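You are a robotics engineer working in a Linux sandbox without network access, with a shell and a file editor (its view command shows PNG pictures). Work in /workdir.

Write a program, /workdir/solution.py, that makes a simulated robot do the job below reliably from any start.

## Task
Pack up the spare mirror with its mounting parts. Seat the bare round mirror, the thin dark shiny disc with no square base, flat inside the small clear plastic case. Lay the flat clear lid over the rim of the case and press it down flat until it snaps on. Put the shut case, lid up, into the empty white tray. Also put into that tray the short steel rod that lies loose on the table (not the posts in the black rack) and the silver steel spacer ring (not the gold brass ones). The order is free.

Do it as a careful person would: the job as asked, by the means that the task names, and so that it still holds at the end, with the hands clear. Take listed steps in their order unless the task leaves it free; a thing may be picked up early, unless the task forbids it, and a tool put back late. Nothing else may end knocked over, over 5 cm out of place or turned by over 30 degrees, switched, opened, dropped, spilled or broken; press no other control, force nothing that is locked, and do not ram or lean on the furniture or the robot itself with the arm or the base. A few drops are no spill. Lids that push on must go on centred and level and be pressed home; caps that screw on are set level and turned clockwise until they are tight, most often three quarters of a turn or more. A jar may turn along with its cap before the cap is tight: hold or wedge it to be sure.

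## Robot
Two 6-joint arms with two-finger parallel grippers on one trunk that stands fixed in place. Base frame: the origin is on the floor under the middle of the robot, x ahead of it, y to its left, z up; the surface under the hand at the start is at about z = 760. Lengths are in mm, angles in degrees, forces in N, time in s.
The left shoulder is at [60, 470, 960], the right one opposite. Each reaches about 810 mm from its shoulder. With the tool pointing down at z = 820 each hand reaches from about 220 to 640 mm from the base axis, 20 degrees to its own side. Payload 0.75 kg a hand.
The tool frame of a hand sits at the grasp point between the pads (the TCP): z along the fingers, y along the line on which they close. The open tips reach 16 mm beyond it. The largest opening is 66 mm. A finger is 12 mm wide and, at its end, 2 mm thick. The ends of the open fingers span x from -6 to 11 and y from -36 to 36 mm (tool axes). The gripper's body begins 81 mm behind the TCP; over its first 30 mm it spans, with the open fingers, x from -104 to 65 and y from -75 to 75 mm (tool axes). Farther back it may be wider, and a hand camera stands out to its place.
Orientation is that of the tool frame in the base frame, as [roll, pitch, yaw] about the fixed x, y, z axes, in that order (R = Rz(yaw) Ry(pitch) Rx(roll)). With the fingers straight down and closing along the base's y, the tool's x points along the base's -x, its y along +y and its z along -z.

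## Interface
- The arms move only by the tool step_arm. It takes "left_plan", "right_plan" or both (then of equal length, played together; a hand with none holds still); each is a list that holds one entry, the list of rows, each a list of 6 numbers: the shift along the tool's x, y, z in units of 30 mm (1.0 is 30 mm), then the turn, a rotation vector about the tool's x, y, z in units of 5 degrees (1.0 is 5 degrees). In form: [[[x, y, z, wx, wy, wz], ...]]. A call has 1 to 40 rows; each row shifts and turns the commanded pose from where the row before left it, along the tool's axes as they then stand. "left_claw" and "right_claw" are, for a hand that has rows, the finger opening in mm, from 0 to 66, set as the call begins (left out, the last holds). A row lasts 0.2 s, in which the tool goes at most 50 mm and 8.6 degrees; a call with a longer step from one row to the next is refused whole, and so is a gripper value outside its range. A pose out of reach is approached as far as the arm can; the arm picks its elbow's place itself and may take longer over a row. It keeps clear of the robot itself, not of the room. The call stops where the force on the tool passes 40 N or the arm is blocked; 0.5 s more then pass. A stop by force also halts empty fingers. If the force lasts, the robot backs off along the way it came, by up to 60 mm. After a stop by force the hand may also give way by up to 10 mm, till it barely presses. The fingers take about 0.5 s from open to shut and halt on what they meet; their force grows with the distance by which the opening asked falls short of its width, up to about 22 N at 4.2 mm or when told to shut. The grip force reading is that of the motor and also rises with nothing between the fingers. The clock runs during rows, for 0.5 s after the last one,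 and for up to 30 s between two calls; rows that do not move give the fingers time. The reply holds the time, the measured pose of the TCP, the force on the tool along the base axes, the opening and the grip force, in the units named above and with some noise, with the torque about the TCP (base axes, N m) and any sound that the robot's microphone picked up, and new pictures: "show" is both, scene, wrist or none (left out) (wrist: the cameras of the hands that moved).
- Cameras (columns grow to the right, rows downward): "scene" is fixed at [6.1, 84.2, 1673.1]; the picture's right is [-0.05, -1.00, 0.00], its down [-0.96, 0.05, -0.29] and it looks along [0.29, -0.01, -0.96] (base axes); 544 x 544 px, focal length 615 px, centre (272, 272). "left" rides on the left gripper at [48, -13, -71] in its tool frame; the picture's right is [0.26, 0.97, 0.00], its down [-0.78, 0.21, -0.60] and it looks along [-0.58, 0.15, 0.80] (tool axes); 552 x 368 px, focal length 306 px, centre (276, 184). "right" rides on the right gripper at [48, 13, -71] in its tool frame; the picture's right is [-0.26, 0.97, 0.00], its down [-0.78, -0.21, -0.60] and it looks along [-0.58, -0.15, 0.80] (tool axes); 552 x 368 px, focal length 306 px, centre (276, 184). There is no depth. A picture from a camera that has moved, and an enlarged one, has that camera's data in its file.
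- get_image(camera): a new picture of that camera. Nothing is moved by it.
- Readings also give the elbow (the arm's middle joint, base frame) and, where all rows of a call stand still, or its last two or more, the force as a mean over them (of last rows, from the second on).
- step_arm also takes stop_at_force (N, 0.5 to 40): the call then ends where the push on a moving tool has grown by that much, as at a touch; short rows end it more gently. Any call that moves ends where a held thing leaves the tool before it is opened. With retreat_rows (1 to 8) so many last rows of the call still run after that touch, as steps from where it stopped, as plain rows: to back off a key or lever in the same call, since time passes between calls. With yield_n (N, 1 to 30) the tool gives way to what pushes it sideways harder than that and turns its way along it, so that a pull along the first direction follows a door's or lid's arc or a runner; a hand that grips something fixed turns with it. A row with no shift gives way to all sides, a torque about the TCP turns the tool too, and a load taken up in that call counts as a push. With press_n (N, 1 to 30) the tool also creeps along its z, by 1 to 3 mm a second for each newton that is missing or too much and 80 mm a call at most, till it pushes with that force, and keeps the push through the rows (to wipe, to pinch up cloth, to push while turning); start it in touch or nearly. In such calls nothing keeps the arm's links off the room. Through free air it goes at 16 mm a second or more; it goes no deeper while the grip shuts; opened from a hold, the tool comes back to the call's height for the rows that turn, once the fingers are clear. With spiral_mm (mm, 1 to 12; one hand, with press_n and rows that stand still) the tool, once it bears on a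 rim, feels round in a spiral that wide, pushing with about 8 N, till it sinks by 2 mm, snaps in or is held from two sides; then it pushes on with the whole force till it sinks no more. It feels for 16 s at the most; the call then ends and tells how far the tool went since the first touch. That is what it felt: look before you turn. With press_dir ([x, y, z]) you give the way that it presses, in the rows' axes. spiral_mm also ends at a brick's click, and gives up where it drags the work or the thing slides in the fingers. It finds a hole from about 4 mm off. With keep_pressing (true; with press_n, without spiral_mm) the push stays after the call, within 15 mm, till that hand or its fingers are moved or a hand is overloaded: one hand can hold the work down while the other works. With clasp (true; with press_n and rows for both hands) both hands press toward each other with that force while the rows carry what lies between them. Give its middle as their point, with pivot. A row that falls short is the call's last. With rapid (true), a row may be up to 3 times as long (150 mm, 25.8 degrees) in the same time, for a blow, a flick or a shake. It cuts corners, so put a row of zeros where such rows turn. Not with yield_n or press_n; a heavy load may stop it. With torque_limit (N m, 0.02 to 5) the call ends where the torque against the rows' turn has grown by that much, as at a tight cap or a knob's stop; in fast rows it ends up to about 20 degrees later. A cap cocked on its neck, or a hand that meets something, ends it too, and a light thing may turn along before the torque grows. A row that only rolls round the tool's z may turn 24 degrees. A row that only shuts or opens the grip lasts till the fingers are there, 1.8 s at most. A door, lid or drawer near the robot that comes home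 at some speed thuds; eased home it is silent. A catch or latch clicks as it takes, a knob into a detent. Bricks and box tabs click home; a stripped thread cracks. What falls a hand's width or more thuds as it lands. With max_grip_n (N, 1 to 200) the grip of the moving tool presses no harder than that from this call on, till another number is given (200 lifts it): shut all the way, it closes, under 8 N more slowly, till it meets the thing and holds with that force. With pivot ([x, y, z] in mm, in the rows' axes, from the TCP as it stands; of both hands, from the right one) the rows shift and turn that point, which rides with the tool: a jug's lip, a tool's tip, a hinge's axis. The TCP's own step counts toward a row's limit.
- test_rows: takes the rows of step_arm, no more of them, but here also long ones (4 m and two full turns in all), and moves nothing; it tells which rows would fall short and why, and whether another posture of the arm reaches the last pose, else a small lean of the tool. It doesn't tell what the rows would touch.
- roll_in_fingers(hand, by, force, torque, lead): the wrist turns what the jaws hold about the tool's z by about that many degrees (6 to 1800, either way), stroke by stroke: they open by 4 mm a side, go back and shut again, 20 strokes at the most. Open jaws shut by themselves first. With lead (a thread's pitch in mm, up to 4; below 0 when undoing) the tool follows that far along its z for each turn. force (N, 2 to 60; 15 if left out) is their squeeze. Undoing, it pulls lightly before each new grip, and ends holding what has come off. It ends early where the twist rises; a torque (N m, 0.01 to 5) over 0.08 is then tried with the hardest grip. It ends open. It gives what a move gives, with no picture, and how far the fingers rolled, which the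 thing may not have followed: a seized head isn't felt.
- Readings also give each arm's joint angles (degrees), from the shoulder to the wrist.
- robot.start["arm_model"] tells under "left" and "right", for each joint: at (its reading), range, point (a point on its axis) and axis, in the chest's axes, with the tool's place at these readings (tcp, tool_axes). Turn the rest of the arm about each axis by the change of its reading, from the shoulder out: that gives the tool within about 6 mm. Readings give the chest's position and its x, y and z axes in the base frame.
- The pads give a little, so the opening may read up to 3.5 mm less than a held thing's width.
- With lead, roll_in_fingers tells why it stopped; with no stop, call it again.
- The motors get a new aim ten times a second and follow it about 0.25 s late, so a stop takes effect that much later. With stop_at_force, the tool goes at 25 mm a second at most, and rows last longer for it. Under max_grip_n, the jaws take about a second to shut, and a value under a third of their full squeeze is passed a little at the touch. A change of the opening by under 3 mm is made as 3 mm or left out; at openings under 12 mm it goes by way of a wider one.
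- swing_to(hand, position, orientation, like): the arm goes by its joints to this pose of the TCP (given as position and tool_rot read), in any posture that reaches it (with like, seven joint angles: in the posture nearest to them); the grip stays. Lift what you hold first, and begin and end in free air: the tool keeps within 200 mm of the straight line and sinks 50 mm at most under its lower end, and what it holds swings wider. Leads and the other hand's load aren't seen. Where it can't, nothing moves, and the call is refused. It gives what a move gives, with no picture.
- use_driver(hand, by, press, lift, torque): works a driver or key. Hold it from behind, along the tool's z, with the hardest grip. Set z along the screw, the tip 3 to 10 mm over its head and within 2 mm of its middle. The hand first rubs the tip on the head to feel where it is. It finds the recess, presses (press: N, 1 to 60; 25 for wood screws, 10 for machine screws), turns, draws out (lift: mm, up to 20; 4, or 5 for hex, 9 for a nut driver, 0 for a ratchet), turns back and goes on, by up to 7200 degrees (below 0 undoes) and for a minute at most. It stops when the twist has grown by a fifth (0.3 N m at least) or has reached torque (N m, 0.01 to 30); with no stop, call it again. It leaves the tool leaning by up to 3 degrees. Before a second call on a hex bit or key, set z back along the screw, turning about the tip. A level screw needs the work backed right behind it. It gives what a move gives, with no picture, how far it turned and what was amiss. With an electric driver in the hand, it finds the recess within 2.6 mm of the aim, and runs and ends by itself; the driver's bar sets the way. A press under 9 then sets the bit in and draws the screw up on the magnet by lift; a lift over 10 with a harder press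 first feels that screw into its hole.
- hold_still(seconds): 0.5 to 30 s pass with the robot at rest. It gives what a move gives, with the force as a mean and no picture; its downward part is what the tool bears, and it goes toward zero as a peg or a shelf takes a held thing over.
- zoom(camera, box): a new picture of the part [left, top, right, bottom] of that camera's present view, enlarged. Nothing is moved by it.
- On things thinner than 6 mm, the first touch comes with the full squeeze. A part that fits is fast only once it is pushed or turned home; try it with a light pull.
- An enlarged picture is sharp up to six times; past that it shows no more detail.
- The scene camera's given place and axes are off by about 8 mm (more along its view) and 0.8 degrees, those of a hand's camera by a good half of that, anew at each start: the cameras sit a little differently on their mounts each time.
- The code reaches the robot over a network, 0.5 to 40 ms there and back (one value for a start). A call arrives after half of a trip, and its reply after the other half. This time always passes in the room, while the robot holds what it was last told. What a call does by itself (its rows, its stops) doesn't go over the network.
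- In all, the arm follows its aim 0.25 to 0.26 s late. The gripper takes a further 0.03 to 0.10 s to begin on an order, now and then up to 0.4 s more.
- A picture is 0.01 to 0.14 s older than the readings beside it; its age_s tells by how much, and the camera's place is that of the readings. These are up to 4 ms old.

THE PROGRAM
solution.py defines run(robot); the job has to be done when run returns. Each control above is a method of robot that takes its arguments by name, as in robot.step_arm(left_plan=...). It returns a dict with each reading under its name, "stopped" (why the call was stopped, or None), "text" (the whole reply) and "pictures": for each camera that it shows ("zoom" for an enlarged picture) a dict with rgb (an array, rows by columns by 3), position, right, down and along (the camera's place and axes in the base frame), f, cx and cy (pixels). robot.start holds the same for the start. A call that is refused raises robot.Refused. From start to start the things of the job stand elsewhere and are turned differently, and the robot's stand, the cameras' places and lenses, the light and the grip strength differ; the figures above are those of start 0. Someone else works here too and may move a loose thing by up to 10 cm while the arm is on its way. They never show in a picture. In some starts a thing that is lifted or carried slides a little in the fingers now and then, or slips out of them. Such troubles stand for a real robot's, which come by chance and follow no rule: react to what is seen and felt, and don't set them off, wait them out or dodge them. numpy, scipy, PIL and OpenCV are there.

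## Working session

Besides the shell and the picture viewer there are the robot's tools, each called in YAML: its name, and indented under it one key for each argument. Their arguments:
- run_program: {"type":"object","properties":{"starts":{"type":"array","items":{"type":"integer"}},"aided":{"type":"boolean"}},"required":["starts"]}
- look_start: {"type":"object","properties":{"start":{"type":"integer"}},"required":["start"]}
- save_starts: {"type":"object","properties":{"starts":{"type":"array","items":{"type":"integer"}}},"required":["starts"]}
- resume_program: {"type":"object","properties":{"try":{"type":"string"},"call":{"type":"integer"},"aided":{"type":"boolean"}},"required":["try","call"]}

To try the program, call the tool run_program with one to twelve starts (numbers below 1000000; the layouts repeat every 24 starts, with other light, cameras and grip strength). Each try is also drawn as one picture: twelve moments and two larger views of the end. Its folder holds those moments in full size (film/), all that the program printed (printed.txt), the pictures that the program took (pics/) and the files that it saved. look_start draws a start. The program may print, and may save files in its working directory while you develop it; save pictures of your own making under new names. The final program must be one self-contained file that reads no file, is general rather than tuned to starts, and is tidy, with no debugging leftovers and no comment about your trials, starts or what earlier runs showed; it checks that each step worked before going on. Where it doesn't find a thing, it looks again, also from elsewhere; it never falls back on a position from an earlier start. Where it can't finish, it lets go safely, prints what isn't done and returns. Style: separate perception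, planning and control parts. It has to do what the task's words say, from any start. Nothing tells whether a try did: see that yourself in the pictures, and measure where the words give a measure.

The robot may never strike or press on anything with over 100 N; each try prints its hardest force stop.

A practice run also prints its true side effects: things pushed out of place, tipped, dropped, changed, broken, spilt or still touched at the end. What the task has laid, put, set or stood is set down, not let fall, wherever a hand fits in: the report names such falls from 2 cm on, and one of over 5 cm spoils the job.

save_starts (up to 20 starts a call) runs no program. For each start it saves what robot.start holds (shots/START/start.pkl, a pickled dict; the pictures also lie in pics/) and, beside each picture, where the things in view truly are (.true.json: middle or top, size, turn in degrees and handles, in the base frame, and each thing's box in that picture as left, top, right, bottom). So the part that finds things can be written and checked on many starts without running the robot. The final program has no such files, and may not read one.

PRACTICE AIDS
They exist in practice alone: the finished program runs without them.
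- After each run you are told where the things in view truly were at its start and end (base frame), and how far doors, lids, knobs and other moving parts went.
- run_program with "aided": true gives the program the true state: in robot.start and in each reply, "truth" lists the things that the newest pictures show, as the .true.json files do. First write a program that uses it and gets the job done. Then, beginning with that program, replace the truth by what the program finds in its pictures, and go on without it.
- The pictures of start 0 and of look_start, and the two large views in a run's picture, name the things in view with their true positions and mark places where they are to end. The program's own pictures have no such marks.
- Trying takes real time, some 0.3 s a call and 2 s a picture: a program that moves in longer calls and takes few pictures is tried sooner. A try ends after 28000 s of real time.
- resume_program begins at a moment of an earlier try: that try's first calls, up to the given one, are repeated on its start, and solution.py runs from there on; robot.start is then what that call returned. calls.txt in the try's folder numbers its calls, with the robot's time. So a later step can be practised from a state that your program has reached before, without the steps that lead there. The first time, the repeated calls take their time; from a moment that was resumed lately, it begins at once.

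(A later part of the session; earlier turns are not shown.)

```bash
cd /workdir && cat src/p8_job.py; cat exp/dev.py
```

```text
# --------------------------------------------------------------------------------------
# The job
# --------------------------------------------------------------------------------------

BOARD = Grid((150, -400), (600, 560), 0.75)
WORK_LOW, WORK_HIGH = (170, -330), (570, 500)
PARKING = {"left": (300, 500, 1000), "right": (300, -460, 1000)}
LOOKOUTS = ([(200, y) for y in (-230, -130, -30, 70, 170, 270, 370)]
            + [(320, y) for y in (320, 190, 60, -70, -200)])
OUTWARD = {"left": 1, "right": -1}
HOVER = TABLE + 46  # fingertips of an empty hand that looks at its work
HIGH = TABLE + 140  # fingertips clear of the room


def at_level(p, z):
    return raised(p, z - p[2, 3])


def stepped_back(hand, distance):
    return nudged(hand, np.r_[-distance * rot_z(heading(hand))[:, 0], 0, 0, 0])


def in_view(hand, kind):
    """From over a thing, a hand stands back until its camera shows the thing's near end."""
    return stepped_back(hand, max(kind.length / 2 - 20, 0))


def is_near(a, b, distance):
    """True if two poses differ by less than this many mm, and degrees of heading."""
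    return (np.linalg.norm(a[:2, 3] - b[:2, 3]) < distance
            and abs(wrap(heading(a) - heading(b))) < distance * DEG)


class Job:
    """Keeps track of the things, and works until all of them are where they belong."""

    def __init__(self, robot):
        self.robot = robot
        self.arms = {side: Arm(robot, side) for side in PARKING}
        self.board = self.planner = None
        self.things = {}
        self.shut = False
        self.astray = None  # a thing that was no longer where it had been seen
        self.tried = []  # hand poses from which a thing could not be seen or taken
        self.failures = Counter()  # how often moving each kind of thing has gone wrong

    # ---- What is where ----

    def note(self, thing):
        """Records a thing's place; what rides on it moves along."""
        kind, old = thing.kind, self.things.get(thing.kind)
        if old is not None:
            turn = wrap(old.yaw - thing.yaw)
            turn = turn if kind.round else np.pi * round(turn / np.pi)
            thing = replace(thing, pose=thing.pose @ pose(rot_z(turn), (0, 0, 0)))
            self.shift(kind, thing.pose)
        self.things[kind] = thing

    def shift(self, kind, new_pose):
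        change = new_pose @ inverse(self.things[kind].pose)
        for rider in riders(kind, self.things):
            self.things[rider] = Thing(rider, change @ self.things[rider].pose)
        self.things[kind] = Thing(kind, new_pose)

    def others(self, kind):
        return apart_from(kind, self.things)

    def is_inside(self, kind, container):
        return (kind in self.things and container in self.things
                and is_in(self.things[kind], self.things[container]))

    def is_covered(self):
        return LID in riders(CASE, self.things)

    def undone(self):
        """The parts of the job that are still to do, in the order in which to try them."""
        parts = [("the mirror is not in the case", MIRROR, CASE, self.shut or self.is_inside(MIRROR, CASE)),
                 ("the lid is not snapped on", LID, CASE, self.shut),
                 ("the case is not in the tray", CASE, TRAY, self.is_inside(CASE, TRAY)),
                 ("the spacer ring is not in the tray", SPACER, TRAY, self.is_inside(SPACER, TRAY)),
                 ("the rod is not in the tray", ROD, TRAY, self.is_inside(ROD, TRAY))]
        return [part[:3] for part in parts if not part[3]]

    # ---- Looking ----

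    def survey(self):
        """Finds all things with the scene camera, and what that misses with the hand cameras."""
        self.clear_hands()
        places = Grid((200, -260), (541, 441), 20).points().reshape(-1, 2)
        view = photograph(self.robot, places, self.board and self.board.scene_pose)
        self.board = self.board or Board([view], BOARD)
        edges, missing = EdgeMap(view, WORK_LOW, WORK_HIGH, TABLE + 10), []
        for kind in KINDS:
            if not self.spot(kind, edges, missing):
                missing.append(kind)
        if self.planner is None:
            self.planner = Planner({side: arm.error for side, arm in self.arms.items()},
                                   find_clutter(self.board, self.things.values(), BOARD), self.board.front)
        hints = [hint for kind in missing for hint in
                 (self.things.get(kind), find(kind, edges, self.board, self.others(kind), 0.2)) if hint]
        self.search(missing, hints)
        self.astray = None

    def recognise(self, kind, view, vet=True):
        """A thing as the view shows it about where it was, or the rod anywhere in the tray."""
        thing = self.things.get(kind)
        thing = thing and confirm(thing, past_rim(view, thing, self.others(kind)), vet)
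        if thing is None and kind is ROD and TRAY in self.things:
            return find_rod_in(self.things[TRAY], view, self.others(ROD))
        return thing

    def spot(self, kind, edges, missing):
        """Looks for a thing all over a view, first where it was. True if its place is known.

        A lid on the case hardly shows from afar. It and the mirror under it are taken to be
        still there, unless the lid is loose and turns up elsewhere.
        """
        covered = kind in (LID, MIRROR) and self.is_covered()
        if covered and (self.shut or kind is MIRROR or CASE in missing):
            return True
        others = [thing for thing in self.others(kind) if thing.kind not in missing
                  and KINDS.index(thing.kind) < KINDS.index(kind)]
        thing = None if covered else self.recognise(kind, edges.view)
        if thing is None or not fits_among(thing, others):
            thing = find(kind, edges, self.board, others)
        if thing is not None:
            self.note(thing)
        return covered or thing is not None

    def search(self, missing, hints):
        """Looks with the hand cameras, first at the hints, until these kinds are found."""
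        for xy in [np.maximum(hint.xy - (50, 0), (200, -np.inf)) for hint in hints] + LOOKOUTS:
            if not missing:
                return
            lookout = self.planner.lookout(at_height(xy, HIGH - 30))
            if lookout is None:
                continue
            arm = self.arms[lookout[0]]
            self.bring(arm, lookout[1], 66)
            edges = EdgeMap(arm.look(self.board), np.maximum(np.subtract(xy, (150, 230)), WORK_LOW),
                            np.minimum(np.add(xy, (270, 230)), WORK_HIGH), TABLE + 10)
            for kind in list(missing):
                if self.spot(kind, edges, missing):
                    missing.remove(kind)
        for kind in missing:
            print(f"the {kind.name} is nowhere to be seen")
            self.things.pop(kind, None)
        if LID in missing and self.is_inside(MIRROR, CASE):  # it may have fallen onto the case
            self.things[LID] = Thing(LID, raised(self.things[CASE].pose, CASE.height))

    def look(self, arm):
        """A view from where the hand is. It also tells how a held thing lies in the fingers."""
        view = arm.look(self.board)
        if arm.held is not None:
            self.check_hold(arm)
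            arm.held = Thing(arm.held.kind, inverse(arm.pose) @ as_held(arm.load, view).pose)
            view = without(view, arm.load)
        return view

    def glance(self, arm, kind, vet=True):
        """Looks at a thing from where the hand is. True if it is seen."""
        thing = self.recognise(kind, self.look(arm), vet)
        # A hand sees only a part of the tray, and places it less well than the scene camera.
        if thing is not None and not (kind is TRAY and is_near(thing.pose, self.things[TRAY].pose, 4)):
            self.note(thing)
        return thing is not None

    def sight(self, arm, kind):
        """Looks at a thing from where the empty hand is, and if need be from a little elsewhere."""
        start = arm.pose
        if self.glance(arm, kind):
            return
        asides = [nudged(stepped_back(start, back), np.array([0, 0, 20, 0, 0, turn * DEG]))
                  for back, turn in ((35, 0), (15, 25), (15, -25), (-15, 0))]
        for aside in [aside for aside in asides if arm.error.joints_for(aside) is not None][:2]:
            arm.move(aside)
            if self.glance(arm, kind):
                return
        self.tried.append(start)
        raise Trouble(f"the {kind.name} is not where it was")

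    def sight_base(self, arm, base, goal):
        """Looks past the held thing at the base on which it is to go."""
        view, kind = self.look(arm), arm.held.kind
        for standpoint in self.planner.standpoints(arm.side, kind, goal, inverse(arm.held.pose),
                                                   self.things[base], self.things, view, arm.mount):
            self.carry(arm, standpoint)
            if self.glance(arm, base):
                return
        self.astray = self.things[base]
        raise Trouble(f"the {base.name} is not where it was")

    def sight_through_lid(self, arm):
        """Looks at case and mirror through the held lid. True if lid and case are both made out."""
        view = arm.look(self.board)
        case = settle(self.things[CASE], view, 4)
        if case.support < 0.8 or not is_just_there(arm.load, view):
            return False
        self.note(case)
        if is_gone(self.things[MIRROR], view):
            raise Trouble("the mirror does not show in the case")
        return True

    # ---- Getting about ----

    def park(self, arm):
        parking = pose(np.eye(3), PARKING[arm.side])
        if np.linalg.norm(arm.pose[:3, 3] - parking[:3, 3]) > 60:
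            arm.rise(HIGH, speed=30)
            arm.move(parking, opening=66)

    def bring(self, arm, target, opening):
        """Takes an empty hand to a pose over the table, once the other one is out of the way."""
        for other in self.arms.values():
            if other is not arm:
                self.park(other)
        for x, y, turn in ((320, 100, 0), (290, 180, 0), (300, 30, -30), (260, 260, -60)):
            if not arm.error.fixes:
                outward = OUTWARD[arm.side]
                arm.move(pose(rot_z(outward * turn * DEG), (x, outward * y, HIGH + 25)), opening=66)
                arm.look(self.board)
        if not arm.error.fixes:
            raise Trouble(f"the {arm.side} hand's camera cannot make out the table")
        arm.rise(HOVER)
        over = [at_level(target, HIGH - 30)] if arm.pose[2, 3] > HIGH and target[2, 3] < HIGH - 40 else []
        arm.move(*over, target, opening=opening)

    # ---- Handling ----

    def check_hold(self, arm):
        if not arm.is_holding():
            raise Trouble(f"the {arm.side} hand does not hold the {arm.held.kind.name}")

    def take(self, kind, base):
        """Picks a thing up in a way that suits its next place. Returns the arm that holds it."""
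        for attempt in range(4):
            plan, expected = self.plan(kind, base), self.things[kind].pose
            arm, grip = self.arms[plan.side], grip_of(kind, plan.grasp)
            hover = at_level(expected @ plan.grasp, max(HOVER, expected[2, 3] + kind.height + 18))
            self.bring(arm, in_view(hover, kind), grip.opening)
            self.sight(arm, kind)
            if not (is_near(self.things[kind].pose, expected, 10)
                    and self.planner.reaches(arm.side, self.things[kind].pose @ plan.grasp)):
                continue
            expected = self.things[kind].pose
            arm.move(raised(expected @ plan.grasp, kind.height - grip.tip + 5), speed=15)
            seen = self.glance(arm, kind, vet=False)
            if (seen or attempt) and is_near(self.things[kind].pose, expected, 4):
                break
        else:
            raise Trouble(f"the {kind.name} does not stay where it is seen")
        thing = self.things[kind]
        self.tried.append(thing.pose @ plan.grasp)
        arm.lower(thing.pose @ plan.grasp)
        arm.grip(grip.force)
        arm.held = centred(thing, arm.pose)
        self.check_hold(arm)
        arm.move(raised(arm.pose, CARRY - thing.foot), speed=12)
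        self.check_hold(arm)
        self.tried.pop()
        return arm

    def carry(self, arm, place):
        """Takes the held thing, at carrying height, over this pose."""
        arm.rise(arm.pose[2, 3] + CARRY - arm.load.foot)
        arm.move(at_level(place, CARRY) @ inverse(arm.held.pose), speed=25)

    def goal(self, arm, base, near=None):
        kind = arm.held.kind
        goal = self.planner.best_goal(arm.side, kind, inverse(arm.held.pose), base, self.things, near)
        if goal is None:
            raise Trouble(f"the {arm.side} arm has no place to put the {kind.name}")
        return goal

    def line_up(self, arm, base):
        """Brings the held thing just over its place on the base. Returns that place."""
        kind, goal = arm.held.kind, self.goal(arm, base)
        for _ in range(4):
            self.sight_base(arm, base, goal)
            goal = self.goal(arm, base, goal)
            self.carry(arm, goal)
            over_rim = at_level(goal, self.things[base].foot + base.height + 6)
            arm.move(over_rim @ inverse(arm.held.pose), speed=8)
            if kind is LID and self.sight_through_lid(arm):
                return self.goal(arm, base, goal)
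            if kind is not LID and not is_gone(self.things[base], self.look(arm)):
                return goal
        raise Trouble(f"the {kind.name} cannot be lined up with the {base.name}")

    def set_on_table(self, arm, goal):
        self.carry(arm, goal)
        self.look(arm)
        self.set_down(arm, goal)

    def set_down(self, arm, goal):
        """Lowers the held thing to rest, lets go and draws back to where it is in view."""
        kind, grasp = arm.held.kind, inverse(arm.held.pose)
        self.check_hold(arm)
        if arm.load.foot > goal[2, 3] + 13:
            arm.move(raised(goal, 9) @ grasp, speed=8)
        arm.lower(raised(goal, 0.4) @ grasp)
        placed = arm.load
        self.shift(kind, lying(kind, placed.xy, placed.yaw, goal[2, 3]).pose)
        arm.open(grip_of(kind, grasp).release)
        top = at_level(arm.pose, max(HOVER, goal[2, 3] + kind.height + 22))
        arm.move(raised(top, -12), in_view(top, kind), speed=12)

    def press_lid(self, arm):
        """Presses the lid, which lies on the case, home: gently, and if need be firmly."""
        lid = self.things[LID]
        top = pose(arm.pose[:3, :3], (*lid.xy, lid.foot + LID.height + 0.7))
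        arm.look(self.board)
        arm.move(raised(top, 10), speed=10, opening=16)
        for forces in (range(4, 37, 4), (15, 30, 58)):
            if not arm.snapped:
                arm.lower(top)
                arm.press(forces)
                arm.rise(top[2, 3] + 10)
        arm.move(in_view(at_level(top, HOVER + 5), LID), opening=66)
        self.shut = arm.snapped
        self.sight(arm, CASE if self.shut else LID)

    def lifts_case(self, arm):
        """True if the case has come up with the lid, which is then snapped on."""
        standing, view = self.things[CASE], arm.look(self.board)
        hanging = Thing(CASE, raised(arm.load.pose, -LID_REST))
        return settle(hanging, view, 3).support > settle(standing, view, 3).support + 0.05

    def let_go(self, arm):
        """Sets down what a hand still holds, on a free place or else right where it is."""
        load, grasp = arm.load, inverse(arm.held.pose)
        refuge = self.planner.refuge(arm.side, load, grasp, self.things, self.astray)
        here = lying(load.kind, load.xy, load.yaw, level_for(load.kind, load.xy, self.others(load.kind)))
        for goal in (refuge, here.pose):
            try:
                if goal is not None and arm.is_holding():
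                    self.set_on_table(arm, goal)
            except Trouble as trouble:
                print(trouble)
        if arm.held is not None:
            arm.open(grip_of(load.kind, grasp).release)

    def free_lid(self):
        """Takes the case elsewhere, so that a lid which leans on it comes to lie flat."""
        self.astray = self.things[CASE]
        self.let_go(self.take(CASE, None))
        raise Trouble("the lid has to be looked for anew")

    # ---- The order of work ----

    def plan(self, kind, base):
        plan = self.planner.transfer(kind, base, self.things, self.tried)
        if not np.isfinite(plan.cost):
            raise Trouble(f"no arm can move the {kind.name}")
        return plan

    def next_move(self):
        """The thing to move next and its base, which is None for the shared zone; or None."""
        undone = [part[1:] for part in self.undone()]
        packing = [part for part in undone if CASE in part]
        moves = []
        for kind, base in packing[:1] + [part for part in undone if CASE not in part]:
            if kind not in self.things or base not in self.things or self.failures[kind] > 7:
                continue
            if base is CASE and not self.planner.is_shared(self.things[CASE]) and self.failures[CASE] < 4:
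                cost = self.planner.transfer(CASE, None, self.things).cost
                moves.append((cost / 3, CASE, None))  # it has to be lifted from there in any case
            cost = self.planner.transfer(kind, base, self.things).cost
            if cost == np.inf or (cost > EASY and not self.planner.is_shared(self.things[kind])):
                moves.append((self.planner.transfer(kind, None, self.things).cost + 4, kind, None))
            moves.append((cost, kind, base))
        return min(moves, key=lambda move: max(move[0], EASY + 4))[1:] if moves else None

    def carry_out(self, kind, base):
        """Moves a thing onto its base, or with no base into the shared zone, and checks it there."""
        if kind is LID and self.failures[LID] % 3 == 2:
            self.free_lid()
        covers = kind is LID and self.is_covered()
        arm = self.take(kind, base)
        if covers and self.lifts_case(arm):
            self.shut = True
            self.set_down(arm, raised(self.things[CASE].pose, LID_REST))
            self.sight(arm, CASE)
        elif (kind, base) == (LID, CASE):
            self.set_down(arm, self.line_up(arm, base))
            self.press_lid(arm)
        else:
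            if base is None:
                self.set_on_table(arm, self.goal(arm, None))
            else:
                self.set_down(arm, self.line_up(arm, base))
            self.sight(arm, kind)

    def clear_hands(self):
        """Empties both hands and takes them away from the work."""
        for arm in sorted(self.arms.values(), key=lambda arm: arm.held is None):
            try:
                if arm.held is not None:
                    self.let_go(arm)
                self.park(arm)
            except Trouble as trouble:
                print(trouble)

    def run(self):
        """Works till a fresh survey leaves nothing to do. Any trouble calls for a survey too."""
        move = None
        for _ in range(45):
            try:
                if move is None:
                    self.survey()
                    move = self.next_move()
                    if move is None:
                        break
                self.carry_out(*move)
                move = self.next_move()
            except (Trouble, ValueError, cv2.error, self.robot.Refused) as trouble:
                print(trouble)
                self.failures.update((move or ())[:1])
                move = None
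        self.clear_hands()
        print("; ".join(part[0] for part in self.undone()) or "the job is done")


def run(robot):
    Job(robot).run()


# ---- DEV recorder ----
import pickle, time, traceback
_LOG, _VIEWS, _TRACE = [], [], []
_run = run
np.set_printoptions(precision=1, suppress=True, linewidth=200)
def _say(*a): _TRACE.append(f'#{len(_LOG)} ' + ' '.join(str(x) for x in a))
_print = print
def print(*a, **k): _say('!!', *a); _print(f'#{len(_LOG)}', *a, **k)
def _ps(p): return f'({p[0,3]:.1f},{p[1,3]:.1f},{p[2,3]:.1f} y{heading(p)/DEG:.1f} t{np.arccos(min(1,p[2,2]))/DEG:.1f})'
class _Rec:
    def __init__(s, r): s._r = r; s.start = r.start; s.Refused = r.Refused
    def __getattr__(s, n):
        def f(**k):
            r = getattr(s._r, n)(**k)
            d = {a: b for a, b in r.items() if a != 'pictures'}
            d['pictures'] = {c: {a: b for a, b in p.items() if a != 'rgb'} for c, p in r.get('pictures', {}).items()}
            _LOG.append((n, k, d))
            if n == 'step_arm':
                h = 'left' if 'left_plan' in k else 'right'
                extra = {a: b for a, b in r.items() if a not in ('t', 'text', 'pictures', 'truth', 'stops so far') and not a.startswith(('left', 'right', 'chest')) and b}
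                if extra or _PRESSING: _say('  ', extra, k.get('press_n', ''), 'F', r[h + '_force'], 'p', r[h + '_position'])
            return r
        return f
def _wrap(cls, name, after):
    old = getattr(cls, name)
    def new(self, *a, **k):
        before = dict(getattr(self, 'things', {}))
        out = old(self, *a, **k); after(self, out, before, *a); return out
    setattr(cls, name, new)
def _after_glance(j, ok, before, arm, kind, *a):
    t, o = j.things[kind], before[kind]
    _say(f'  {arm.side[0]} sees {kind.name}:', f'{_ps(t.pose)} {"kept" if t is o else "moved"} {np.linalg.norm(t.xy-o.xy):.1f} s{t.support:.2f} v{t.shown:.2f}' if ok else 'NO', 'hand', _ps(arm.pose), '' if arm.located else 'UNLOCATED')
    _VIEWS[-1].update(kind=kind.name, ok=ok, thing=t.pose, before=o.pose)
def _after_look(arm, v, before, board):
    arm.located = bool(arm.error.fixes) and arm.error.fixes[-1][0] is arm.joints
    if v is None: _say('look failed', arm.mount is None)
    _VIEWS.append(dict(call=len(_LOG), side=arm.side, pose=v and v.pose, mount=arm.mount, opening=arm.opening, located=arm.located, held0=arm.held and arm.held.pose,
                       load=arm.held and (arm.held.kind.name, arm.load.pose)))
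def _after_jlook(j, v, before, arm):
    if arm.held is not None:
        _VIEWS[-1].update(load=(arm.held.kind.name, arm.load.pose))
        _say('  held', arm.held.kind.name, _ps(arm.held.pose), f'w{arm.opening:.1f}', '' if arm.located else 'UNLOCATED')
def _after_spot(j, ok, b, kind, edges, *a):
    _say(f'  spot {kind.name}:', f'{_ps(j.things[kind].pose)} s{j.things[kind].support:.2f}' if ok else 'NO')
    _SPOTS.append(dict(call=len(_LOG), kind=kind.name, ok=ok, thing=ok and j.things[kind].pose, pose=edges.view.pose))
_SPOTS = []
_wrap(Job, 'glance', _after_glance)
_wrap(Job, 'look', _after_jlook)
_wrap(Arm, 'look', _after_look)
_wrap(Job, 'spot', _after_spot)
_wrap(Job, 'plan', lambda j, p, b, kind, base: _say(f'PLAN {kind.name} -> {base and base.name} {p.side} cost {p.cost:.1f}'))
_wrap(Job, 'lifts_case', lambda j, o, b, arm: _say('  lifts_case', o))
_wrap(Arm, 'grip', lambda a, o, b, f: _say(f'  grip w{a.opening:.1f}'))
_PRESSING, _press = [], Arm.press
def _new_press(a, forces):
    _PRESSING.append(1)
    try: _press(a, forces)
    finally: _PRESSING.clear()
Arm.press = _new_press
_MOVES, _move0 = [], Arm.move
def _move(a, *t, **k):
    p0 = a.pose
    _move0(a, *t, **k)
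    _MOVES.append(dict(call=len(_LOG), side=a.side, start=p0, target=t[-1], end=a.pose, held=a.held and a.held.kind.name))
Arm.move, _lower = _move, Arm.lower
def _new_lower(a, T):
    steps = []
    a.move = lambda *t, **k: (_move(a, *t, **k), steps.append(f'{t[-1][2,3]-T[2,3]:.0f}>{a.pose[2,3]-T[2,3]:.1f}/{a.force[2]:.0f}N'))
    try: _lower(a, T)
    finally: del a.move
    _say('  lowered', *steps, 'off', twist_between(T, a.pose) / np.r_[1, 1, 1, DEG, DEG, DEG])
Arm.lower = _new_lower
def _spy(name):
    old = globals()[name]
    def new(thing, view):
        out = old(thing, view); _say(f'  {name} {thing.kind.name}', out)
        if 'kind' not in _VIEWS[-1] or thing.kind is CASE: _VIEWS[-1].update(kind=thing.kind.name, ok=out == (name != 'is_gone'), thing=thing.pose, before=thing.pose)
        return out
    globals()[name] = new
_spy('is_gone'); _spy('is_just_there')
def run(robot):
    try: _run(_Rec(robot))
    except Exception: print(traceback.format_exc())
    _print('calls', len(_LOG), 'pics', sum(len(l[2]['pictures']) for l in _LOG), 'cpu', round(time.process_time()))
    st = {a: b for a, b in robot.start.items() if a != 'pictures'}
    pickle.dump(dict(start=st, log=_LOG, views=_VIEWS, spots=_SPOTS, moves=_MOVES), open('log.pkl', 'wb'))
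    open('trace.txt', 'w').write('\n'.join(_TRACE) + '\n')
def _after_through(j, ok, before, arm):
    t, o = j.things[CASE], before[CASE]
    _say('  through lid', ok, _ps(t.pose), f'moved {np.linalg.norm(t.xy-o.xy):.1f} s{t.support:.2f}')
    _VIEWS[-1].update(kind='case', ok=ok, thing=t.pose, before=o.pose)
_wrap(Job, 'sight_through_lid', _after_through)
```

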